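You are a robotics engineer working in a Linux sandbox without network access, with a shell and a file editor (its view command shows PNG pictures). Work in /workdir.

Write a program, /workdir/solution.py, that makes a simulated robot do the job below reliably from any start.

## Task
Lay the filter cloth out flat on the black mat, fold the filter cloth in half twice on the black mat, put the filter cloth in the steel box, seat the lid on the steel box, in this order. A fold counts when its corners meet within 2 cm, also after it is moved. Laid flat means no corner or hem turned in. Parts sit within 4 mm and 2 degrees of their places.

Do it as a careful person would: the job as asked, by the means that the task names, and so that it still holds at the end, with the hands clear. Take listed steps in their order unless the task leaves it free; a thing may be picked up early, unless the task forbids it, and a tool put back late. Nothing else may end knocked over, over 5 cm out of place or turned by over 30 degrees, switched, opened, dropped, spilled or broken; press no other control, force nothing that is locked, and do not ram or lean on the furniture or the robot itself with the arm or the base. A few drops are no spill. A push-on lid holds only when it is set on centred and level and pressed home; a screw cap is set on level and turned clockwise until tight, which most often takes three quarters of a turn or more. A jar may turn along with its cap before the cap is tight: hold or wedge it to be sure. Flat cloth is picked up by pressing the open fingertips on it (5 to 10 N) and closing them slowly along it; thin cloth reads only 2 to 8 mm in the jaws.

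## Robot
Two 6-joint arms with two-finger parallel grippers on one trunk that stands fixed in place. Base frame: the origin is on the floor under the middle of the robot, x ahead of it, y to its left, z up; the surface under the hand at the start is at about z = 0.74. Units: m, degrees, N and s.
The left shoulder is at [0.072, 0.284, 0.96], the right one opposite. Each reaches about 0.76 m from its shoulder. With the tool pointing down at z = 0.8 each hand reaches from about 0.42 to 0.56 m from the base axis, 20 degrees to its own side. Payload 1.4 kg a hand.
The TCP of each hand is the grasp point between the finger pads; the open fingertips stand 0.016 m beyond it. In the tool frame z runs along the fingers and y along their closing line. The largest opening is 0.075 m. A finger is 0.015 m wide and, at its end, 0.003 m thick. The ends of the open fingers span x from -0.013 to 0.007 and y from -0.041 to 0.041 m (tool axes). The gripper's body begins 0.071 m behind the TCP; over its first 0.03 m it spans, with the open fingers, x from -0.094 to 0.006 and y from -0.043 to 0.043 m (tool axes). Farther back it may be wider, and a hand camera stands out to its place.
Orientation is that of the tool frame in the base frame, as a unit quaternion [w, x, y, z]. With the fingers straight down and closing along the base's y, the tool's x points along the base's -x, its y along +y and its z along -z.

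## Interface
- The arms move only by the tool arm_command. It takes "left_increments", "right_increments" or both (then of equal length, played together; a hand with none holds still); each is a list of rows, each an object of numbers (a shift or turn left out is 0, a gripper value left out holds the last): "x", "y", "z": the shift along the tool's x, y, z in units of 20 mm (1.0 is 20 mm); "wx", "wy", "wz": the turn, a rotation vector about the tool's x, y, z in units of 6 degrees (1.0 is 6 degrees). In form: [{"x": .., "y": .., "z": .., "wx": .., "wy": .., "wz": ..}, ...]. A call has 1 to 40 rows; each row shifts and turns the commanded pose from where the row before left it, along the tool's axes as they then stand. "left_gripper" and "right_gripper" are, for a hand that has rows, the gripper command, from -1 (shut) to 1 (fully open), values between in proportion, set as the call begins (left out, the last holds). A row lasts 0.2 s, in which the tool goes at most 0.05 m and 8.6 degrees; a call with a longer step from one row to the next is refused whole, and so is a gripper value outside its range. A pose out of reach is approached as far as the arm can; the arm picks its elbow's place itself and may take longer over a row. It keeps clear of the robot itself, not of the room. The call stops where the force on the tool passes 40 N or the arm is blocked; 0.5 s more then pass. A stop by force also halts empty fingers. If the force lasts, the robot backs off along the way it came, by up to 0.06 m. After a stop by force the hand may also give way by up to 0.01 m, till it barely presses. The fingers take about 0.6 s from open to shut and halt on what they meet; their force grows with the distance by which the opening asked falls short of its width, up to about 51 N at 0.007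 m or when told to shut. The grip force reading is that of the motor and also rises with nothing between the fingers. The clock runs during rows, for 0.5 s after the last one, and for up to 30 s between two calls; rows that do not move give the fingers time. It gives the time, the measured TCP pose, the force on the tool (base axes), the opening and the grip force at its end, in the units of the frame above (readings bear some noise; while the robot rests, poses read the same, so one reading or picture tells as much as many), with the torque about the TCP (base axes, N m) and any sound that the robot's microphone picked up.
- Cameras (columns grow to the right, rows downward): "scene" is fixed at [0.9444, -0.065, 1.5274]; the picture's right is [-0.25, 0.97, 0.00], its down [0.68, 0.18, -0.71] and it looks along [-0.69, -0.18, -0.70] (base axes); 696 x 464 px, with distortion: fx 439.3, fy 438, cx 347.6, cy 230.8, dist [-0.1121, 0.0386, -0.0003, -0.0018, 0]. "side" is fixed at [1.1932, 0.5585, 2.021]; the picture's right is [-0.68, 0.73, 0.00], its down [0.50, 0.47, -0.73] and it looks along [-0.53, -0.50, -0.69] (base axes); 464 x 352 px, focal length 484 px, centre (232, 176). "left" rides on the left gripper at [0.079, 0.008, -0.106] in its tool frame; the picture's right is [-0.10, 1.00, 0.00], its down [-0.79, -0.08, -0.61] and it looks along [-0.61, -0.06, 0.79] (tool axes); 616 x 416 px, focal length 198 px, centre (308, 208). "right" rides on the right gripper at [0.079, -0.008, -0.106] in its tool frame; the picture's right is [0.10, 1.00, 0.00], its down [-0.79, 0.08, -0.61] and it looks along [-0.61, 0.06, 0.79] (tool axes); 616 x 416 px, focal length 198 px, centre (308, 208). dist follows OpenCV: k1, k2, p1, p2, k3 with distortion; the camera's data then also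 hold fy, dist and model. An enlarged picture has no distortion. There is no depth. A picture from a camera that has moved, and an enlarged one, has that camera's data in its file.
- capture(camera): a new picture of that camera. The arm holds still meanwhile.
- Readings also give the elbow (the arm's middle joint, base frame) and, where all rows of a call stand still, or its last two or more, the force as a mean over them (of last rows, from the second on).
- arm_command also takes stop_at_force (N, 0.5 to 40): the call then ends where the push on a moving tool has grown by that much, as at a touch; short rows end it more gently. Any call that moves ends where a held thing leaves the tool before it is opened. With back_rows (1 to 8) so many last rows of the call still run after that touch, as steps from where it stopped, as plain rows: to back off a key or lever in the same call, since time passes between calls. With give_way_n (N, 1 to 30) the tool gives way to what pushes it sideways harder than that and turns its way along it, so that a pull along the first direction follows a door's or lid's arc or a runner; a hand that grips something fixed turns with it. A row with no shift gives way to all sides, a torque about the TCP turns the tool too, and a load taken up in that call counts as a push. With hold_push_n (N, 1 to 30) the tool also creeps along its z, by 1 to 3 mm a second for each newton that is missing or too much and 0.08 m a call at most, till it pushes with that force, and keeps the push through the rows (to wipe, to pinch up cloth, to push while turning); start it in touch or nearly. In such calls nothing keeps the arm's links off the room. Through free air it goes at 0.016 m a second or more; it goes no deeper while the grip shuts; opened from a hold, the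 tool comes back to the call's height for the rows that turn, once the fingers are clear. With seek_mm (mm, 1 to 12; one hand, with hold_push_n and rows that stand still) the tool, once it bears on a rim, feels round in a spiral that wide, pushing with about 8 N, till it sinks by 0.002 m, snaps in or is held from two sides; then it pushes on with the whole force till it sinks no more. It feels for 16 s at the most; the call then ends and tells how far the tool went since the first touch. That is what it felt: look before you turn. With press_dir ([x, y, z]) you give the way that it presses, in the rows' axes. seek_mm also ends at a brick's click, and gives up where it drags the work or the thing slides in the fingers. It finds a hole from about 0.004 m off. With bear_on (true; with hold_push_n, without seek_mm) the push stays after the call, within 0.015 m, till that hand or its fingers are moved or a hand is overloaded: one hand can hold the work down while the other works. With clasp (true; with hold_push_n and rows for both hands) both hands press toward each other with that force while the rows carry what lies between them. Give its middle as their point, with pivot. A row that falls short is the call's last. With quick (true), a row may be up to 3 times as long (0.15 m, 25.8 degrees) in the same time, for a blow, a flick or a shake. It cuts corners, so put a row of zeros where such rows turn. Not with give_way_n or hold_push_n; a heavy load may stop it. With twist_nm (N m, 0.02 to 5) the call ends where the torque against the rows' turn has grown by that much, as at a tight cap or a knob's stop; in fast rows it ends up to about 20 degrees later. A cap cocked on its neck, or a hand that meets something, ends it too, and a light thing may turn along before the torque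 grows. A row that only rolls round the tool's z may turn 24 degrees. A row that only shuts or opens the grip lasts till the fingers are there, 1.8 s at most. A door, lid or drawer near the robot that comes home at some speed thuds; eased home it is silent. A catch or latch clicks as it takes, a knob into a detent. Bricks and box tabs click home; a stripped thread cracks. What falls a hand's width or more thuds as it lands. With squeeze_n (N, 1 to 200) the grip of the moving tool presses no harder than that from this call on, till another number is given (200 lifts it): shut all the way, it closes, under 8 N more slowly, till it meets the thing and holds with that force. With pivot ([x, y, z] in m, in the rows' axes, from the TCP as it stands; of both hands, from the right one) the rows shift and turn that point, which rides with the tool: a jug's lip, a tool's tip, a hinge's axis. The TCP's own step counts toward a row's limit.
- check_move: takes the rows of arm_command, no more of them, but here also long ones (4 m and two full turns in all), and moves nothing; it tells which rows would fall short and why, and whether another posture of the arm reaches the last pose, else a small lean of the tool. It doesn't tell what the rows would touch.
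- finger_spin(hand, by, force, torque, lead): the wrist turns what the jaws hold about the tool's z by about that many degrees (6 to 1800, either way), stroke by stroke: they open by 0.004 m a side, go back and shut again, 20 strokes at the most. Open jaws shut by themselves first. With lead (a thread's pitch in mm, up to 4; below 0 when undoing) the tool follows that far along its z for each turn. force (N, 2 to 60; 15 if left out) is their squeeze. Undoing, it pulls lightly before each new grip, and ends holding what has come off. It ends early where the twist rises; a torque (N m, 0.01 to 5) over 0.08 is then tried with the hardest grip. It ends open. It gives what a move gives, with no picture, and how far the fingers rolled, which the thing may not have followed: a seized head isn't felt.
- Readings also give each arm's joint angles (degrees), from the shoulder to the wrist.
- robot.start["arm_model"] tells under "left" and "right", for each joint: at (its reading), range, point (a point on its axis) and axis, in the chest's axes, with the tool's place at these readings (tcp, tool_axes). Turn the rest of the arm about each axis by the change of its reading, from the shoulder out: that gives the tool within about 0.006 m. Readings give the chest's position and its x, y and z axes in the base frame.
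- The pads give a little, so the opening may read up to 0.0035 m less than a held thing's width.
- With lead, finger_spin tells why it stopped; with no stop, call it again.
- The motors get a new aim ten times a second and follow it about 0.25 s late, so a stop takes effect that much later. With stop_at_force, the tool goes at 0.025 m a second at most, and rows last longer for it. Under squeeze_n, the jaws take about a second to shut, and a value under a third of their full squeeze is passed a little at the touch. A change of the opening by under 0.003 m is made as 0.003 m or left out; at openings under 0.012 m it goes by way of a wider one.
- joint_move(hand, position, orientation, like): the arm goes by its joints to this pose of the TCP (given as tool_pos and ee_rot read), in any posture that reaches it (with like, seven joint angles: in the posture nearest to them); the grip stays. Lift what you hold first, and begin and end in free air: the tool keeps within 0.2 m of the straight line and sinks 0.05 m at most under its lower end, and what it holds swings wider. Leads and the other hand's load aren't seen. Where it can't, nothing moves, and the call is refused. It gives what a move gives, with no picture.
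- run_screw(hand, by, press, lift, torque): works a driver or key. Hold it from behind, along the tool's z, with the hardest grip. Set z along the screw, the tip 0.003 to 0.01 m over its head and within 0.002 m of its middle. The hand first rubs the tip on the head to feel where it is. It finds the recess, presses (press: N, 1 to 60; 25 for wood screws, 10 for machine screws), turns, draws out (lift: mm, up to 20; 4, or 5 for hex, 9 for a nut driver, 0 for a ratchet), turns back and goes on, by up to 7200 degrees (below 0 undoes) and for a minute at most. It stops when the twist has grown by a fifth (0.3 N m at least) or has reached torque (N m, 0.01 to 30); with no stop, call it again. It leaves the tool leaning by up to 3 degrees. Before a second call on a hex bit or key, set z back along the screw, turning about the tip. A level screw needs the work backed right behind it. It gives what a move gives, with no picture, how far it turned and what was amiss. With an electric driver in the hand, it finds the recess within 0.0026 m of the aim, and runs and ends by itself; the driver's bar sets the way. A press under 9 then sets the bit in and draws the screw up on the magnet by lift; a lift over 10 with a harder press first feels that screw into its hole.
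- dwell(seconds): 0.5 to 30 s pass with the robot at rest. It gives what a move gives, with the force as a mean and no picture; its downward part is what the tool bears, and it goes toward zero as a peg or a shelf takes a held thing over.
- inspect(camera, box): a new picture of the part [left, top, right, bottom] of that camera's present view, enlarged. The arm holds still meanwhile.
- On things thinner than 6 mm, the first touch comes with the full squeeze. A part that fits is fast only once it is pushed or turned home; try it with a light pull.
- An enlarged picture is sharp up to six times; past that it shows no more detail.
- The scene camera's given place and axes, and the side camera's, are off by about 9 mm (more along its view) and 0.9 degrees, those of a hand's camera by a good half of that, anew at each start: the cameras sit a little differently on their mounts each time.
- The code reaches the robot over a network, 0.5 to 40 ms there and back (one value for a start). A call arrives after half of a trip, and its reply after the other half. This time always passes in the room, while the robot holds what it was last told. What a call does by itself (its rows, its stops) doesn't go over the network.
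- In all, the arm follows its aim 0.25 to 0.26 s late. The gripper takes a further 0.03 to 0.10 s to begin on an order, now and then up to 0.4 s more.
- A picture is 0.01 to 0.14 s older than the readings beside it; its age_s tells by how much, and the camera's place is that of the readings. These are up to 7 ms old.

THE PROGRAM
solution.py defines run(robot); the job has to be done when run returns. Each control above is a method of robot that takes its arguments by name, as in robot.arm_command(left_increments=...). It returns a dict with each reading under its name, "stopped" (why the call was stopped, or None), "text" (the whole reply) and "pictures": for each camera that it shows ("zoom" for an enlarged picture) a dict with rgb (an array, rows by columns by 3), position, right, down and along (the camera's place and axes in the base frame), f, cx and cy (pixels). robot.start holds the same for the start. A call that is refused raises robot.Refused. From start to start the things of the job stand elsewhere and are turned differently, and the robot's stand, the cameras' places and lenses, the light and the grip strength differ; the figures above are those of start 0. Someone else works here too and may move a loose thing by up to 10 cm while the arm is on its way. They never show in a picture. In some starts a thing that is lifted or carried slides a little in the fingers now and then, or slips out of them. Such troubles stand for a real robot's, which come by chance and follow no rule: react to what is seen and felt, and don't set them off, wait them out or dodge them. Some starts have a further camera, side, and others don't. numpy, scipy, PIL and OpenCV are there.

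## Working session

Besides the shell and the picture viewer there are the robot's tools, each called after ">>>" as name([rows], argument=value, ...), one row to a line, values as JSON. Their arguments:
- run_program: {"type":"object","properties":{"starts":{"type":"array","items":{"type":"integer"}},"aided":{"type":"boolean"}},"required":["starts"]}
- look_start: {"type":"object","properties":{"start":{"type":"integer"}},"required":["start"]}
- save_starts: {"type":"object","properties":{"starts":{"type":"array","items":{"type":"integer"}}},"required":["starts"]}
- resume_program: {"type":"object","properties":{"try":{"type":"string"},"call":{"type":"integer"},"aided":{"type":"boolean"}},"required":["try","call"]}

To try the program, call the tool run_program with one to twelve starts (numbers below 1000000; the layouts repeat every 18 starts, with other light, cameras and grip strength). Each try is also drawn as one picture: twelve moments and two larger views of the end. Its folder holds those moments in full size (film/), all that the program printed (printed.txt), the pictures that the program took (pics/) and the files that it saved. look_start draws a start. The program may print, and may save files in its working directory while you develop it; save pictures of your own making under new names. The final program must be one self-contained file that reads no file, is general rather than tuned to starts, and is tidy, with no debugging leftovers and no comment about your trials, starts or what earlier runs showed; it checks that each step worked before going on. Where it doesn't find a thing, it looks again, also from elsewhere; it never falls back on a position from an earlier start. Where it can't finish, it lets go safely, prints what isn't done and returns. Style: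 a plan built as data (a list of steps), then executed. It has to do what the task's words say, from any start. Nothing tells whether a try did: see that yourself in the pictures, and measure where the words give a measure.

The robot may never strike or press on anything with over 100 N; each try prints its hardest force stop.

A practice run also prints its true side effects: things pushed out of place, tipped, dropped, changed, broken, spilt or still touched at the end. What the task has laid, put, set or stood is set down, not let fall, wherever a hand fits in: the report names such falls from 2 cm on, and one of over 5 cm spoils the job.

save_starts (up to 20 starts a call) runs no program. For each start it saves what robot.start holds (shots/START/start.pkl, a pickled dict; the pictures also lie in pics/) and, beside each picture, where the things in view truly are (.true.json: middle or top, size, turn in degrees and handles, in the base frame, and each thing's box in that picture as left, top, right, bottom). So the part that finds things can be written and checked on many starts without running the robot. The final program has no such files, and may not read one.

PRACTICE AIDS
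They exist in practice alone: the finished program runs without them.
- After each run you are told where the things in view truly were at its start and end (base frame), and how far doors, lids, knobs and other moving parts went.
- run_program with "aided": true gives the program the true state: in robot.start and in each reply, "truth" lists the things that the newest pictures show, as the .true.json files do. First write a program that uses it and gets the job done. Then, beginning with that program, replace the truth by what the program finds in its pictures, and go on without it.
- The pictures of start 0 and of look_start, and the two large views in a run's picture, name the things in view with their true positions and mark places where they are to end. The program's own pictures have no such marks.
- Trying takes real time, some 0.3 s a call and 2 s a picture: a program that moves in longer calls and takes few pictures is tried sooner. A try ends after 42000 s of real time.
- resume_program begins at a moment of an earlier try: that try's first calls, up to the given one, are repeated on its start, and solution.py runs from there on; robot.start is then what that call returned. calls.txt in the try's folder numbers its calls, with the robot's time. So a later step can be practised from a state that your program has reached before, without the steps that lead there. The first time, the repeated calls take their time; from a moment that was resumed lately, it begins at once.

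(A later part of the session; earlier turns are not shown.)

>>> run_program(starts=[1,2,4,5,7,8,9,10,12,13,14,17], aided=true)

```text
start 1: the program ran to its end; ended at 267 s after 242 calls; force stops 0; side effects: none; picture: runs/030_start1/film.png
truly, at the start (base frame, m): filter cloth middle [0.336, 0.196, 0.759], its own corners [[0.384, 0.274, 0.742], [0.355, 0.116, 0.743], [0.354, 0.059, 0.743], [0.232, 0.208, 0.741]], 28% lying open; black mat top [0.43, -0.07, 0.742], turned -90.0 degrees; cloth box top [0.33, -0.387, 0.744], turned -90.0 degrees; steel lid middle [0.659, -0.388, 0.757], turned -176.0 degrees; steel box middle [0.33, -0.387, 0.765], turned -90.0 degrees
truly, at the end (base frame, m): filter cloth middle [0.457, -0.017, 0.745], its own corners [[0.58, 0.061, 0.743], [0.626, -0.152, 0.743], [0.307, -0.183, 0.743], [0.293, 0.109, 0.753]], 86% lying open; black mat top [0.43, -0.07, 0.742], turned -90.0 degrees; cloth box top [0.33, -0.387, 0.744], turned -90.0 degrees; steel lid middle [0.659, -0.388, 0.757], turned -176.0 degrees; steel box middle [0.33, -0.387, 0.765], turned -90.0 degrees

start 2: the program ran to its end; ended at 265 s after 260 calls; force stops 0; side effects: none; picture: runs/030_start2/film.png
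truly, at the start (base frame, m): filter cloth middle [0.433, 0.255, 0.755], its own corners [[0.466, 0.332, 0.743], [0.505, 0.214, 0.741], [0.466, 0.142, 0.741], [0.308, 0.277, 0.741]], 27% lying open; black mat top [0.53, -0.07, 0.742], turned -90.0 degrees; cloth box top [0.43, -0.387, 0.744], turned -90.0 degrees; steel lid middle [0.683, -0.403, 0.757], turned -106.0 degrees; steel box middle [0.43, -0.387, 0.765], turned -90.0 degrees
truly, at the end (base frame, m): filter cloth middle [0.443, -0.033, 0.747], its own corners [[0.61, -0.035, 0.745], [0.474, -0.247, 0.743], [0.473, -0.093, 0.743], [0.387, 0.185, 0.742]], 67% lying open; black mat top [0.53, -0.07, 0.742], turned -90.0 degrees; cloth box top [0.43, -0.387, 0.744], turned -90.0 degrees; steel lid middle [0.683, -0.403, 0.757], turned -106.0 degrees; steel box middle [0.43, -0.387, 0.765], turned -90.0 degrees

start 4: the program ran to its end; ended at 274 s after 251 calls; force stops 0; side effects: none; picture: runs/030_start4/film.png
truly, at the start (base frame, m): filter cloth middle [0.426, 0.224, 0.759], its own corners [[0.469, 0.3, 0.742], [0.477, 0.153, 0.749], [0.457, 0.109, 0.743], [0.357, 0.251, 0.741]], 27% lying open; black mat top [0.53, -0.07, 0.742], turned -90.0 degrees; cloth box top [0.43, -0.387, 0.744], turned -90.0 degrees; steel lid middle [0.706, -0.343, 0.758], turned 3.0 degrees; steel box middle [0.43, -0.387, 0.765], turned -90.0 degrees
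truly, at the end (base frame, m): filter cloth middle [0.423, 0.014, 0.75], its own corners [[0.361, -0.164, 0.765], [0.568, 0.033, 0.747], [0.343, 0.18, 0.741], [0.362, -0.059, 0.743]], 44% lying open; black mat top [0.53, -0.07, 0.742], turned -90.0 degrees; cloth box top [0.43, -0.387, 0.744], turned -90.0 degrees; steel lid middle [0.706, -0.343, 0.758], turned 3.0 degrees; steel box middle [0.43, -0.387, 0.765], turned -90.0 degrees

start 5: the program ran to its end; ended at 420 s after 389 calls; force stops 0; side effects: none; picture: runs/030_start5/film.png
truly, at the start (base frame, m): filter cloth middle [0.428, 0.245, 0.755], its own corners [[0.451, 0.319, 0.742], [0.494, 0.209, 0.741], [0.464, 0.128, 0.743], [0.287, 0.281, 0.741]], 29% lying open; black mat top [0.48, -0.02, 0.742], turned -90.0 degrees; cloth box top [0.38, -0.337, 0.744], turned -90.0 degrees; steel lid middle [0.647, -0.348, 0.757], turned 171.0 degrees; steel box middle [0.38, -0.337, 0.765], turned -90.0 degrees
truly, at the end (base frame, m): filter cloth middle [0.358, 0.081, 0.749], its own corners [[0.37, 0.044, 0.75], [0.284, 0.026, 0.754], [0.289, -0.01, 0.754], [0.302, -0.011, 0.753]], 26% lying open; black mat top [0.48, -0.02, 0.742], turned -90.0 degrees; cloth box top [0.38, -0.337, 0.744], turned -90.0 degrees; steel lid middle [0.647, -0.348, 0.757], turned 171.0 degrees; steel box middle [0.38, -0.337, 0.765], turned -90.0 degrees

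start 7: the program ran to its end; ended at 277 s after 267 calls; force stops 1, the hardest at 43 N; side effects: filter cloth is still touched; picture: runs/030_start7/film.png
truly, at the start (base frame, m): filter cloth middle [0.343, 0.367, 0.756], its own corners [[0.364, 0.458, 0.742], [0.421, 0.341, 0.741], [0.404, 0.249, 0.741], [0.205, 0.378, 0.741]], 30% lying open; black mat top [0.43, 0.03, 0.742], turned -90.0 degrees; cloth box top [0.33, -0.287, 0.744], turned -90.0 degrees; steel lid middle [0.623, -0.29, 0.757], turned -103.0 degrees; steel box middle [0.33, -0.287, 0.765], turned -90.0 degrees
truly, at the end (base frame, m): filter cloth middle [0.411, 0.091, 0.747], its own corners [[0.595, -0.025, 0.746], [0.534, 0.188, 0.748], [0.327, 0.151, 0.769], [0.278, -0.064, 0.747]], 69% lying open; black mat top [0.43, 0.03, 0.742], turned -90.0 degrees; cloth box top [0.33, -0.287, 0.744], turned -90.0 degrees; steel lid middle [0.623, -0.29, 0.757], turned -103.0 degrees; steel box middle [0.33, -0.287, 0.765], turned -90.0 degrees

start 8: the program ran to its end; ended at 244 s after 199 calls; force stops 2, the hardest at 40 N; side effects: none; picture: runs/030_start8/film.png
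truly, at the start (base frame, m): filter cloth middle [0.433, 0.312, 0.757], its own corners [[0.473, 0.395, 0.742], [0.509, 0.26, 0.744], [0.479, 0.2, 0.743], [0.339, 0.329, 0.741]], 28% lying open; black mat top [0.48, 0.03, 0.742], turned -90.0 degrees; cloth box top [0.38, -0.287, 0.744], turned -90.0 degrees; steel lid middle [0.678, -0.251, 0.758], turned -132.0 degrees; steel box middle [0.38, -0.287, 0.765], turned -90.0 degrees
truly, at the end (base frame, m): filter cloth middle [0.402, 0.11, 0.747], its own corners [[0.579, 0.061, 0.743], [0.332, -0.092, 0.743], [0.474, 0.146, 0.747], [0.409, 0.22, 0.743]], 61% lying open; black mat top [0.48, 0.03, 0.742], turned -90.0 degrees; cloth box top [0.38, -0.287, 0.744], turned -90.0 degrees; steel lid middle [0.678, -0.251, 0.758], turned -132.0 degrees; steel box middle [0.38, -0.287, 0.765], turned -90.0 degrees

start 9: the program ran to its end; ended at 385 s after 352 calls; force stops 1, the hardest at 40 N; side effects: none; picture: runs/030_start9/film.png
truly, at the start (base frame, m): filter cloth middle [0.445, 0.262, 0.756], its own corners [[0.444, 0.374, 0.742], [0.499, 0.254, 0.782], [0.543, 0.158, 0.743], [0.38, 0.189, 0.743]], 33% lying open; black mat top [0.53, 0.03, 0.742], turned -90.0 degrees; cloth box top [0.43, -0.287, 0.744], turned -90.0 degrees; steel lid middle [0.73, -0.211, 0.758], turned -68.0 degrees; steel box middle [0.43, -0.287, 0.765], turned -90.0 degrees
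truly, at the end (base frame, m): filter cloth middle [0.48, 0.052, 0.745], its own corners [[0.316, -0.013, 0.752], [0.639, -0.027, 0.743], [0.635, -0.029, 0.744], [0.326, -0.029, 0.751]], 52% lying open; black mat top [0.53, 0.03, 0.742], turned -90.0 degrees; cloth box top [0.43, -0.288, 0.744], turned -90.0 degrees; steel lid middle [0.73, -0.211, 0.758], turned -68.0 degrees; steel box middle [0.43, -0.288, 0.765], turned -90.0 degrees

start 10: the program ran to its end; ended at 244 s after 241 calls; force stops 0; side effects: none; picture: runs/030_start10/film.png
truly, at the start (base frame, m): filter cloth middle [0.313, 0.327, 0.757], its own corners [[0.341, 0.419, 0.743], [0.386, 0.278, 0.741], [0.375, 0.209, 0.743], [0.198, 0.303, 0.741]], 27% lying open; black mat top [0.43, 0.03, 0.742], turned -90.0 degrees; cloth box top [0.33, -0.287, 0.744], turned -90.0 degrees; steel lid middle [0.639, -0.254, 0.758], turned 104.0 degrees; steel box middle [0.33, -0.287, 0.765], turned -90.0 degrees
truly, at the end (base frame, m): filter cloth middle [0.445, 0.072, 0.747], its own corners [[0.554, -0.102, 0.743], [0.53, 0.021, 0.747], [0.348, 0.272, 0.742], [0.539, 0.051, 0.76]], 43% lying open; black mat top [0.43, 0.03, 0.742], turned -90.0 degrees; cloth box top [0.33, -0.287, 0.744], turned -90.0 degrees; steel lid middle [0.639, -0.254, 0.758], turned 104.0 degrees; steel box middle [0.33, -0.287, 0.765], turned -90.0 degrees

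start 12: the program ran to its end; ended at 271 s after 226 calls; force stops 0; side effects: none; picture: runs/030_start12/film.png
truly, at the start (base frame, m): filter cloth middle [0.421, 0.213, 0.758], its own corners [[0.411, 0.322, 0.744], [0.511, 0.198, 0.753], [0.506, 0.154, 0.751], [0.361, 0.16, 0.743]], 28% lying open; black mat top [0.48, -0.02, 0.742], turned -90.0 degrees; cloth box top [0.38, -0.337, 0.744], turned -90.0 degrees; steel lid middle [0.667, -0.355, 0.757], turned -13.0 degrees; steel box middle [0.38, -0.337, 0.765], turned -90.0 degrees
truly, at the end (base frame, m): filter cloth middle [0.44, 0.021, 0.745], its own corners [[0.577, 0.202, 0.744], [0.285, 0.149, 0.765], [0.303, -0.139, 0.743], [0.615, -0.112, 0.743]], 95% lying open; black mat top [0.48, -0.02, 0.742], turned -90.0 degrees; cloth box top [0.379, -0.339, 0.744], turned -90.0 degrees; steel lid middle [0.667, -0.355, 0.757], turned -13.0 degrees; steel box middle [0.379, -0.339, 0.765], turned -90.0 degrees

start 13: the program ran to its end; ended at 296 s after 246 calls; force stops 1, the hardest at 43 N; side effects: none; picture: runs/030_start13/film.png
truly, at the start (base frame, m): filter cloth middle [0.429, 0.252, 0.758], its own corners [[0.464, 0.34, 0.743], [0.502, 0.197, 0.741], [0.467, 0.133, 0.743], [0.354, 0.272, 0.741]], 25% lying open; black mat top [0.48, -0.02, 0.742], turned -90.0 degrees; cloth box top [0.38, -0.337, 0.744], turned -90.0 degrees; steel lid middle [0.643, -0.302, 0.758], turned -8.0 degrees; steel box middle [0.38, -0.337, 0.765], turned -90.0 degrees
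truly, at the end (base frame, m): filter cloth middle [0.538, -0.192, 0.76], its own corners [[0.61, -0.273, 0.751], [0.632, -0.091, 0.758], [0.563, -0.269, 0.767], [0.356, -0.21, 0.756]], 32% lying open; black mat top [0.48, -0.02, 0.742], turned -90.0 degrees; cloth box top [0.38, -0.337, 0.744], turned -90.0 degrees; steel lid middle [0.643, -0.302, 0.758], turned -8.0 degrees; steel box middle [0.38, -0.337, 0.765], turned -90.0 degrees

start 14: the program ran to its end; ended at 306 s after 292 calls; force stops 0; side effects: none; picture: runs/030_start14/film.png
truly, at the start (base frame, m): filter cloth middle [0.302, 0.295, 0.757], its own corners [[0.348, 0.389, 0.743], [0.377, 0.239, 0.759], [0.358, 0.192, 0.741], [0.203, 0.298, 0.741]], 29% lying open; black mat top [0.43, -0.07, 0.742], turned -90.0 degrees; cloth box top [0.33, -0.387, 0.744], turned -90.0 degrees; steel lid middle [0.608, -0.395, 0.757], turned 176.0 degrees; steel box middle [0.33, -0.387, 0.765], turned -90.0 degrees
truly, at the end (base frame, m): filter cloth middle [0.402, -0.056, 0.745], its own corners [[0.495, -0.249, 0.743], [0.552, 0.06, 0.75], [0.356, 0.13, 0.775], [0.397, -0.174, 0.744]], 72% lying open; black mat top [0.43, -0.07, 0.742], turned -90.0 degrees; cloth box top [0.33, -0.387, 0.744], turned -90.0 degrees; steel lid middle [0.608, -0.395, 0.757], turned 176.0 degrees; steel box middle [0.33, -0.387, 0.765], turned -90.0 degrees

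start 17: the program ran to its end; ended at 301 s after 260 calls; force stops 0; side effects: none; picture: runs/030_start17/film.png
truly, at the start (base frame, m): filter cloth middle [0.399, 0.304, 0.757], its own corners [[0.391, 0.382, 0.743], [0.477, 0.292, 0.741], [0.479, 0.201, 0.743], [0.255, 0.291, 0.741]], 29% lying open; black mat top [0.48, 0.03, 0.742], turned -90.0 degrees; cloth box top [0.38, -0.287, 0.744], turned -90.0 degrees; steel lid middle [0.642, -0.254, 0.758], turned -76.0 degrees; steel box middle [0.38, -0.287, 0.765], turned -90.0 degrees
truly, at the end (base frame, m): filter cloth middle [0.443, 0.064, 0.745], its own corners [[0.593, -0.111, 0.743], [0.608, 0.212, 0.745], [0.31, 0.216, 0.767], [0.282, -0.065, 0.75]], 94% lying open; black mat top [0.48, 0.03, 0.742], turned -90.0 degrees; cloth box top [0.38, -0.287, 0.744], turned -90.0 degrees; steel lid middle [0.642, -0.254, 0.758], turned -76.0 degrees; steel box middle [0.38, -0.287, 0.765], turned -90.0 degrees
```

```bash
cd /workdir; for r in $(ls runs|grep ^030); do echo "== $r"; grep -E "peek|held|== area|taut|PRINT|Trace|Error|!!" runs/$r/notes.txt | sed -E 's/== area ([0-9.]+) open ([0-9.]+).*/OPEN \2/; s/^\[[0-9]+ ([0-9]+)s\] +/\1 /; s/held Scoop (.) sw.*\| /H \1 /' | cut -c1-125 ; done | head -230
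```

```text
== 030_start1
22 OPEN 0.280
37 held Pinch l sw0 op34 st0.0 ld0 sl0.85 | w31 z16 pinch -3 tool [[-34, -46, 16]]
56 OPEN 0.210
70 held Pinch l sw0 op34 st0.0 ld0 sl0.85 | w0 z8 pinch -9 tool [[-38, 25, -4]]
87 held Pinch l sw0 op34 st0.0 ld0 sl0.85 | w20 z17 pinch -4 tool [[-27, 17, 13]]
104 OPEN 0.430
121 !! stopped in row 8 (left hand): the held thing left the tool; the commanded pose is now the measured one
121 peek l L1 cont op46 lean0 p7 sl0.85 ld0 tl34 true0 w14 z0 [8] z [13] push [14]
121 peek r L1 cont op46 lean8 p7 sl0.85 ld6 tl4 true1 w13 z0 [3] z [1] push [0]
123 PRINT lay the cloth out flat: row 1 steps farther than a row can; nothing moved
129 OPEN 0.430
146 peek l L1 step op34 lean0 p3 sl0.85 ld6 tl36 true1 w11 z0 [18] z [20] push [11]
146 peek r L1 step op34 lean22 p7 sl0.85 ld6 tl10 true1 w13 z0 [3] z [3] push [0]
159 peek l L1 cont op34 lean0 p7 sl0.85 ld0 tl36 true0 w12 z0 [20] z [20] push [7]
159 peek r L1 cont op34 lean8 p3 sl0.85 ld6 tl4 true1 w12 z0 [3] z [3] push [4]
163 H l w25 z5 pinch 27 tool [[-4, 3, -18]]
171 peek r L1 cont op29 lean0 p3 sl0.85 ld0 tl2 true1 w11 z0 [3] z [5] push [13]
173 H r w17 z5 pinch 22 tool [[-7, -4, -10]]
181 taut 0.261 flips [np.True_, np.True_] [26, 16]
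195 OPEN 0.870
213 peek l L1 step op24 lean0 p3 sl0 ld6 tl28 true0 w13 z0 [1] z [1] push [0]
213 peek r L1 step op24 lean8 p3 sl0 ld0 tl34 true1 w13 z0 [1] z [4] push [2]
217 H l w0 z12 pinch 19 tool [[11, -34, 10]]
239 peek r L1 step op34 lean22 p3 sl0.85 ld6 tl48 true1 w13 z0 [1] z [1] push [1]
239 peek l L1 step op34 lean8 p7 sl0 ld6 tl28 true0 w13 z0 [1] z [1] push [-1]
244 H l w0 z12 pinch 14 tool [[2, -36, 18]]
257 !! stopped in row 6 (right hand): the held thing left the tool; the commanded pose is now the measured one
257 peek r L1 cont op34 lean0 p3 sl0 ld6 tl28 true1 w12 z0 [1] z [1] push [15]
257 peek l L1 cont op34 lean8 p3 sl0 ld0 tl26 true0 w12 z0 [1] z [1] push [-1]
257 PRINT lay the cloth out flat: row 1 steps farther than a row can; nothing moved
266 OPEN 0.860
== 030_start10
22 OPEN 0.270
38 held Pinch l sw0 op34 st0.0 ld0 sl0.85 | w0 z13 pinch 12 tool [[-58, 13, 11]]
56 held Pinch l sw0 op34 st0.0 ld0 sl0.85 | w0 z13 pinch 11 tool [[-59, 16, 11]]
72 held Pinch l sw0 op34 st0.0 ld0 sl0.85 | w13 z14 pinch 9 tool [[-47, 11, -13]]
90 OPEN 0.430
103 peek l L1 cont op34 lean8 p7 sl0.85 ld0 tl0 true1 w11 z0 [-1] z [3] push [10]
103 peek r L1 cont op34 lean22 p7 sl0 ld0 tl22 true1 w13 z0 [1] z [1] push [0]
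114 !! stopped in row 6 (right hand): the held thing left the tool; the commanded pose is now the measured one
114 peek l L1 cont op34 lean0 p3 sl0.85 ld0 tl0 true1 w12 z0 [-1] z [-1] push [16]
114 peek r L1 cont op34 lean0 p7 sl0.85 ld6 tl24 true1 w11 z0 [1] z [1] push [16]
129 peek l L1 cont op29 lean0 p7 sl0 ld6 tl0 true1 w11 z0 [-1] z [-1] push [13]
129 peek r L1 cont op29 lean8 p7 sl0 ld6 tl26 true1 w15 z0 [1] z [1] push [1]
132 H l w0 z14 pinch 20 tool [[-3, 25, 13]]
132 H r w0 z9 pinch 7 tool [[1, -7, 8]]
147 peek l L1 step op24 lean0 p7 sl0 ld0 tl0 true1 w13 z0 [-1] z [-1] push [4]
147 peek r L1 step op24 lean8 p7 sl0.85 ld0 tl26 true1 w13 z0 [1] z [1] push [0]
150 !! stopped in row 3 (right hand): the held thing left the tool; the commanded pose is now the measured one
150 H l w0 z17 pinch 14 tool [[-13, 20, 16]]
150 H r w0 z9 pinch 2 tool [[2, -6, 7]]
156 OPEN 0.430
181 peek l L1 step op46 lean0 p3 sl0.85 ld0 tl0 true1 w12 z0 [-1] z [-1] push [29]
181 peek r L1 step op46 lean22 p7 sl0 ld0 tl0 true0 w13 z0 [1] z [1] push [0]
186 H r w0 z13 pinch -1 tool [[-106, 42, 30]]
202 peek l L1 cont op46 lean0 p7 sl0.85 ld6 tl0 true1 w11 z0 [-1] z [-1] push [26]
202 peek r L1 cont op46 lean22 p7 sl0.85 ld0 tl0 true0 w12 z0 [1] z [1] push [0]
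207 H r w20 z12 pinch 7 tool [[-115, 33, 24]]
216 peek l L1 step op24 lean0 p3 sl0.85 ld0 tl0 true1 w12 z0 [-2] z [-2] push [9]
219 H l w0 z16 pinch 19 tool [[-2, 25, 15]]
232 peek l L1 step op29 lean0 p3 sl0.85 ld0 tl0 true1 w12 z0 [-1] z [-1] push [11]
235 H l w0 z16 pinch 21 tool [[-3, 15, 15]]
244 OPEN 0.430
== 030_start12
22 OPEN 0.280
37 held Pinch l sw0 op34 st0.0 ld0 sl0.85 | w24 z13 pinch 10 tool [[40, -41, 12]]
54 OPEN 0.250
69 held Pinch l sw0 op34 st0.0 ld0 sl0.85 | w42 z11 pinch -1 tool [[-2, -9, 6]]
85 OPEN 0.250
100 held Pinch l sw0 op34 st0.0 ld0 sl0.85 | w16 z9 pinch -3 tool [[-20, 0, -22]]
117 OPEN 0.350
129 !! stopped in row 6 (right hand): the held thing left the tool; the commanded pose is now the measured one
129 peek l L1 cont op34 lean8 p3 sl0 ld0 tl0 true0 w12 z0 [12] z [13] push [-4]
129 peek r L1 cont op34 lean0 p7 sl0.85 ld0 tl10 true1 w12 z0 [2] z [11] push [16]
132 H l w24 z15 pinch 29 tool [[-38, -9, -2]]
132 H r w18 z21 pinch 25 tool [[-3, 1, -6]]
140 taut 0.384 flips [np.True_, np.True_] [-34, 14]
154 OPEN 0.430
168 peek l L1 step op24 lean22 p7 sl0 ld6 tl48 true0 w13 z0 [1] z [1] push [0]
168 peek r L1 step op24 lean0 p3 sl0 ld6 tl0 true1 w13 z0 [10] z [10] push [3]
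173 H l w0 z20 pinch 1 tool [[24, 4, 2]]
189 peek r L1 cont op46 lean8 p7 sl0.85 ld6 tl0 true1 w13 z0 [20] z [19] push [3]
189 peek l L1 cont op46 lean22 p7 sl0.85 ld0 tl38 true1 w13 z0 [1] z [1] push [-1]
206 !! stopped in row 8 (left hand): the held thing left the tool; the commanded pose is now the measured one
206 peek r L1 cont op46 lean22 p7 sl0 ld6 tl10 true1 w12 z0 [19] z [11] push [-3]
206 peek l L1 cont op46 lean0 p3 sl0 ld6 tl8 true1 w13 z0 [1] z [1] push [27]
209 H r w14 z14 pinch -2 tool [[6, 0, -13]]
209 H l w35 z9 pinch 40 tool [[4, 3, 0]]
217 taut 0.288 flips [np.True_, np.False_] [30, -7]
230 OPEN 0.500
247 !! stopped in row 1 (right hand): the held thing left the tool; the commanded pose is now the measured one
247 peek l L1 step op29 lean0 p3 sl0 ld0 tl0 true0 w13 z0 [5] z [16] push [3]
247 peek r L1 step op29 lean22 p3 sl0.85 ld0 tl0 true0 w12 z0 [0] z [1] push [3]
250 H l w22 z15 pinch 17 tool [[20, -21, 0]]
250 H r w19 z14 pinch 14 tool [[2, -12, -4]]
258 taut 0.292 flips [np.False_, np.False_] [14, -33]
271 OPEN 0.950
== 030_start13
22 OPEN 0.250
38 held Pinch l sw0 op34 st0.0 ld0 sl0.85 | w24 z14 pinch -4 tool [[-8, 64, 16]]
57 OPEN 0.290
71 held Pinch l sw0 op34 st0.0 ld0 sl0.85 | w30 z15 pinch 0 tool [[4, -48, 16]]
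90 OPEN 0.270
105 held Pinch l sw0 op34 st0.0 ld0 sl0.85 | w24 z8 pinch 4 tool [[-26, 31, 5]]
121 OPEN 0.410
134 !! stopped in row 6 (left hand): the held thing left the tool; the commanded pose is now the measured one
134 peek l L1 cont op34 lean0 p7 sl0 ld0 tl0 true0 w13 z0 [11] z [14] push [1]
134 peek r L1 cont op34 lean0 p3 sl0.85 ld0 tl0 true0 w12 z0 [3] z [4] push [-1]
138 H l w24 z14 pinch 18 tool [[38, -56, 0]]
138 H r w21 z10 pinch 20 tool [[-20, -84, 14]]
146 taut 0.256 flips [np.False_, np.False_] [7, 6]
158 OPEN 0.580
171 !! stopped in row 8 (left hand): the held thing left the tool; the commanded pose is now the measured one
171 peek l L1 cont op46 lean0 p7 sl0.85 ld0 tl0 true1 w14 z0 [3] z [16] push [29]
171 peek r L1 cont op46 lean8 p3 sl0 ld0 tl0 true0 w14 z0 [1] z [0] push [0]
173 H l w18 z11 pinch 36 tool [[-2, 3, -19]]
173 H r w27 z16 pinch 27 tool [[3, 0, 1]]
180 taut 0.262 flips [np.True_, np.True_] [4, 2]
192 OPEN 0.930
212 !! stopped in row 1 (left hand): the held thing left the tool; the commanded pose is now the measured one
212 PRINT lay the cloth out flat: row 1 steps farther than a row can; nothing moved
216 OPEN 0.930
232 peek l L1 cont op46 lean8 p3 sl0 ld0 tl0 true1 w13 z0 [1] z [1] push [6]
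232 peek r L1 cont op46 lean0 p7 sl0.85 ld6 tl0 true0 w12 z0 [10] z [11] push [13]
237 H r w33 z17 pinch 36 tool [[5, 0, -4]]
249 peek l L1 cont op29 lean0 p7 sl0.85 ld0 tl0 true1 w13 z0 [1] z [1] push [4]
257 !! left hand out of reach, approached as far as the arm can: row 2 (row 2: the arm would meet the robot's body; short by 
264 peek l L1 cont op46 lean22 p7 sl0.85 ld0 tl0 true1 w14 z0 [1] z [1] push [0]
265 !! stopped in row 3 (left hand): the force on the tool passed its limit at 43 N (the readings are from after the stop); t
266 H l w30 z13 pinch -8 tool [[-4, -7, 15]]
282 taut 0.483 flips [np.False_, np.False_] [-6, 1]
289 !! left hand out of reach, approached as far as the arm can: row 1 (row 1: the arm can't take that pose from this posture
295 OPEN 0.320
== 030_start14
23 OPEN 0.290
39 held Pinch l sw0 op34 st0.0 ld0 sl0.85 | w18 z15 pinch 3 tool [[-53, 7, -6]]
57 OPEN 0.320
70 peek l L1 cont op24 lean0 p3 sl0 ld0 tl0 true0 w14 z0 [25] z [27] push [-2]
70 peek r L1 cont op24 lean0 p7 sl0 ld0 tl0 true0 w12 z0 [6] z [6] push [0]
72 H l w24 z15 pinch 18 tool [[12, -48, -3]]
72 H r w0 z11 pinch 14 tool [[-43, 83, 11]]
93 peek r L1 step op46 lean0 p7 sl0.85 ld0 tl0 true0 w13 z0 [7] z [7] push [0]
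96 H r w35 z10 pinch 39 tool [[-36, 49, 8]]
104 taut 0.269 flips [np.False_, np.False_] [-34, -22]
116 OPEN 0.330
132 peek l L1 step op29 lean22 p7 sl0.85 ld6 tl0 true0 w12 z0 [20] z [15] push [-14]
132 peek r L1 step op29 lean0 p3 sl0 ld6 tl0 true0 w12 z0 [3] z [3] push [0]
135 H l w21 z13 pinch 12 tool [[-36, -19, 4]]
135 H r w24 z17 pinch 21 tool [[28, -65, 19]]
143 taut 0.301 flips [np.True_, np.False_] [-18, 11]
156 OPEN 0.740
172 peek l L1 cont op34 lean0 p7 sl0 ld6 tl22 true1 w13 z0 [3] z [8] push [13]
172 peek r L1 cont op34 lean0 p3 sl0 ld0 tl0 true1 w11 z0 [1] z [1] push [14]
187 !! stopped in row 1 (right hand): the held thing left the tool; the commanded pose is now the measured one
187 PRINT lay the cloth out flat: row 1 steps farther than a row can; nothing moved
190 OPEN 0.720
209 peek l L1 step op29 lean8 p7 sl0 ld0 tl22 true1 w14 z0 [8] z [0] push [-8]
209 peek r L1 step op29 lean8 p3 sl0 ld6 tl0 true1 w13 z0 [1] z [1] push [-2]
225 !! stopped in row 1 (right hand): the held thing left the tool; the commanded pose is now the measured one
225 PRINT lay the cloth out flat: row 1 steps farther than a row can; nothing moved
229 OPEN 0.720
244 peek l L1 cont op24 lean0 p7 sl0 ld0 tl18 true1 w11 z0 [9] z [10] push [3]
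244 peek r L1 cont op24 lean22 p3 sl0 ld0 tl0 true1 w13 z0 [1] z [1] push [0]
262 peek l L1 step op34 lean22 p3 sl0.85 ld0 tl26 true1 w13 z0 [8] z [8] push [0]
262 peek r L1 step op34 lean0 p3 sl0 ld0 tl0 true1 w13 z0 [1] z [1] push [10]
278 peek l L1 step op34 lean8 p7 sl0.85 ld6 tl20 true1 w13 z0 [8] z [7] push [-4]
278 peek r L1 step op34 lean8 p3 sl0.85 ld0 tl0 true1 w13 z0 [1] z [1] push [-3]
282 H l w18 z12 pinch 17 tool [[1, 1, -7]]
282 H r w0 z15 pinch 15 tool [[0, -14, 12]]
294 peek r L1 cont op46 lean22 p3 sl0 ld6 tl0 true1 w13 z0 [1] z [1] push [4]
296 H r w0 z15 pinch 13 tool [[5, -15, 9]]
306 OPEN 0.720
== 030_start17
22 OPEN 0.290
36 held Pinch l sw0 op34 st0.0 ld0 sl0.85 | w13 z14 pinch -0 tool [[33, -11, 14]]
54 OPEN 0.330
68 held Pinch l sw0 op34 st0.0 ld0 sl0.85 | w15 z6 pinch 7 tool [[-2, -6, 4]]
85 OPEN 0.400
112 !! stopped in row 1 (right hand): the held thing left the tool; the commanded pose is now the measured one
112 PRINT lay the cloth out flat: row 1 steps farther than a row can; nothing moved
118 OPEN 0.410
135 !! stopped in row 8 (right hand): the arm was blocked (hand on something outside); the commanded pose is now the measured
135 peek l L1 cont op46 lean0 p7 sl0.85 ld6 tl0 true0 w13 z0 [10] z [22] push [34]
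135 peek r L1 cont op46 lean8 p7 sl0 ld0 tl48 true0 w13 z0 [6] z [6] push [0]
135 PRINT lay the cloth out flat: row 1 steps farther than a row can; nothing moved
145 OPEN 0.400
162 !! stopped in row 8 (right hand): the held thing left the tool; the commanded pose is now the measured one
162 peek l L1 cont op46 lean0 p7 sl0.85 ld6 tl0 true0 w13 z0 [22] z [25] push [18]
162 peek r L1 cont op46 lean8 p7 sl0 ld0 tl42 true0 w14 z0 [8] z [3] push [3]
162 PRINT lay the cloth out flat: row 1 steps farther than a row can; nothing moved
173 OPEN 0.400
199 peek l L1 step op46 lean0 p7 sl0 ld6 tl0 true0 w13 z0 [17] z [29] push [32]
199 peek r L1 step op46 lean0 p3 sl0 ld0 tl48 true0 w13 z0 [3] z [4] push [-10]
202 H l w25 z15 pinch 34 tool [[26, 5, -31]]
202 H r w23 z11 pinch 37 tool [[51, -41, -58]]
211 taut 0.351 flips [np.True_, np.True_] [-81, -29]
228 OPEN 0.600
245 peek l L1 step op34 lean0 p3 sl0 ld6 tl0 true1 w12 z0 [0] z [6] push [21]
245 peek r L1 step op34 lean22 p3 sl0 ld0 tl48 true1 w13 z0 [1] z [1] push [1]
261 peek l L1 step op34 lean0 p7 sl0.85 ld0 tl0 true1 w12 z0 [4] z [6] push [11]
261 peek r L1 step op34 lean0 p3 sl0 ld6 tl36 true0 w12 z0 [1] z [1] push [-4]
266 H r w19 z8 pinch 28 tool [[11, -4, -1]]
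275 peek l L1 cont op46 lean0 p7 sl0.85 ld6 tl0 true1 w12 z0 [5] z [10] push [27]
278 H l w88 z14 pinch 34 tool [[0, 0, -10]]
285 taut 0.287 flips [np.True_, np.True_] [-57, -45]
301 OPEN 0.940
== 030_start2
22 OPEN 0.270
37 !! stopped in row 3 (left hand): the held thing left the tool; the commanded pose is now the measured one
37 held Pinch l sw0 op34 st0.0 ld0 sl0.85 | w0 z15 pinch -2 tool [[57, -4, 16]]
53 held Pinch l sw0 op34 st0.0 ld0 sl0.85 | w16 z16 pinch -2 tool [[31, -13, -11]]
70 OPEN 0.430
82 peek l L1 cont op29 lean0 p3 sl0 ld6 tl0 true1 w12 z0 [-1] z [-1] push [6]
82 peek r L1 cont op29 lean0 p7 sl0 ld0 tl0 true0 w12 z0 [4] z [5] push [0]
86 H r w16 z14 pinch 25 tool [[29, 74, 14]]
94 peek l L1 cont op29 lean0 p7 sl0 ld6 tl0 true1 w14 z0 [-1] z [11] push [12]
97 H l w16 z14 pinch 16 tool [[-4, -1, -11]]
105 taut 0.386 flips [np.False_, np.False_] [11, 4]
112 !! left hand out of reach, approached as far as the arm can: row 1 (row 1: the arm can't take that pose from this posture
118 OPEN 0.680
133 !! stopped in row 1 (right hand): the held thing left the tool; the commanded pose is now the measured one
133 peek l L1 step op24 lean22 p7 sl0.85 ld0 tl0 true1 w13 z0 [1] z [1] push [2]
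133 peek r L1 step op24 lean0 p7 sl0.85 ld6 tl38 true1 w12 z0 [1] z [2] push [2]
148 peek l L1 step op29 lean0 p7 sl0 ld0 tl0 true1 w12 z0 [7] z [9] push [4]
148 peek r L1 step op29 lean8 p3 sl0 ld0 tl42 true1 w13 z0 [2] z [1] push [1]
159 !! stopped in row 8 (right hand): the held thing left the tool; the commanded pose is now the measured one
159 peek l L1 cont op46 lean0 p7 sl0.85 ld0 tl0 true1 w12 z0 [7] z [10] push [19]
159 peek r L1 cont op46 lean0 p7 sl0 ld6 tl36 true1 w12 z0 [2] z [1] push [15]
159 PRINT lay the cloth out flat: row 1 steps farther than a row can; nothing moved
```

```bash
cd /workdir && for r in 030_start5 030_start9; do echo "== $r"; sed -n '/#### peeks\|#### fold the cloth in half 1/,$p' runs/$r/notes.txt | grep -E "####|peek|held|== area|PRINT|Trace|Error|!!|snap" | sed -E 's/== area ([0-9.]+) open ([0-9.]+) top [0-9.]+/OPEN \2/; s/^\[[0-9]+ ([0-9]+)s\] +/\1 /; s/held (\w+) (.) sw.*\| /H \1 \2 /; s/ tips .*//' | cut -c1-165 ; done
```

```text
== 030_start5
274 #### fold the cloth in half 1
331 OPEN 0.510 [[118, -62, 1], [114, -60, 3], [-205, -45, 19], [-196, -39, 13]] D [5, 12, 311, 315, 320, 324]
331 #### fold the cloth in half again 1
349 peek l L2 cont op38 lean0 p3 sl0.85 ld7 tl32 true0 w11 z0 [3, 1] z [6, 10] push [-1, 5]
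349 peek r L2 cont op38 lean0 p7 sl0.85 ld7 tl32 true1 w14 z0 [1, 3] z [10, 6] push [14, 7]
354 H F2 l w23 z14 pinch 25 tool [[-62, -83, 72], [-65, -93, 73]]
363 peek r L2 cont op38 lean10 p3 sl0.85 ld7 tl38 true1 w13 z0 [1, 3] z [1, 1] push [0, 1]
374 peek r L2 cont op48 lean10 p7 sl0.85 ld7 tl38 true1 w12 z0 [1, 3] z [1, 0] push [0, -1]
377 H F2 r w17 z13 pinch 21 tool [[7, 1, -2], [14, -13, -2]]
385 snap end pic349 [[-97, -11, 9], [-183, -28, 16], [-194, -48, 18], [-195, -38, 10]] D [13, 17, 23, 88, 102, 104]
392 OPEN 0.260 [[-110, -9, 9], [-209, -19, 16], [-213, -36, 10], [-201, -38, 10]] D [12, 18, 21, 96, 100, 106]
392 #### put packet side 1
408 H side l w30 z7 pinch 26 tool [[-19, -83, 17], [73, -110, 21], [62, -136, 30], [75, -135, 28]]
410 snap hang pic375 [[-122, -11, 8], [-206, -3, 14], [-212, -29, 13], [-200, -33, 11]] D [13, 27, 31, 81, 85, 92]
420 OPEN 0.260 [[-110, 64, 8], [-196, 46, 12], [-191, 10, 12], [-178, 9, 11]] D [13, 36, 41, 88, 88, 97]
== 030_start9
304 #### fold the cloth in half 1
340 !! stopped in row 3 (right hand): the force on the tool passed its limit at 40 N (the readings are from after the stop); the commande
360 OPEN 0.520 [[-214, -43, 10], [109, -58, 1], [114, -50, 1], [-205, -59, 9]] D [9, 18, 314, 319, 323, 328]
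360 #### fold the cloth in half again 1
380 !! stopped in row 1 (left hand): the held thing left the tool; the commanded pose is now the measured one
380 PRINT fold the cloth in half again: row 1 steps farther than a row can; nothing moved
384 OPEN 0.520 [[-214, -43, 10], [109, -57, 1], [105, -59, 2], [-204, -59, 9]] D [5, 19, 309, 313, 320, 323]
```

```bash
cd /workdir && ls && wc -l src/* dev/xs.py dev/xc.py dev/harness.py dev/xl.py && ls runs | tail -15 && nproc
```

```text
dev
pics
runs
shots
solution.py
src
start0
   146 src/a_geometry.py
   173 src/b_pictures.py
   167 src/c_survey.py
   374 src/d_motion.py
    53 src/e_setup.py
   155 src/f_cloth_vision.py
   167 src/f_steel_vision.py
   274 src/g_cloth_hands.py
   320 src/h_cloth_steps.py
    40 src/i_box.py
   199 src/j_lid.py
    96 src/y_job.py
    11 src/z_run.py
    27 dev/xs.py
    21 dev/xc.py
    86 dev/harness.py
    34 dev/xl.py
  2343 total
029_start5
029_start7
029_start9
030_start1
030_start10
030_start12
030_start13
030_start14
030_start17
030_start2
030_start4
030_start5
030_start7
030_start8
030_start9
2
```

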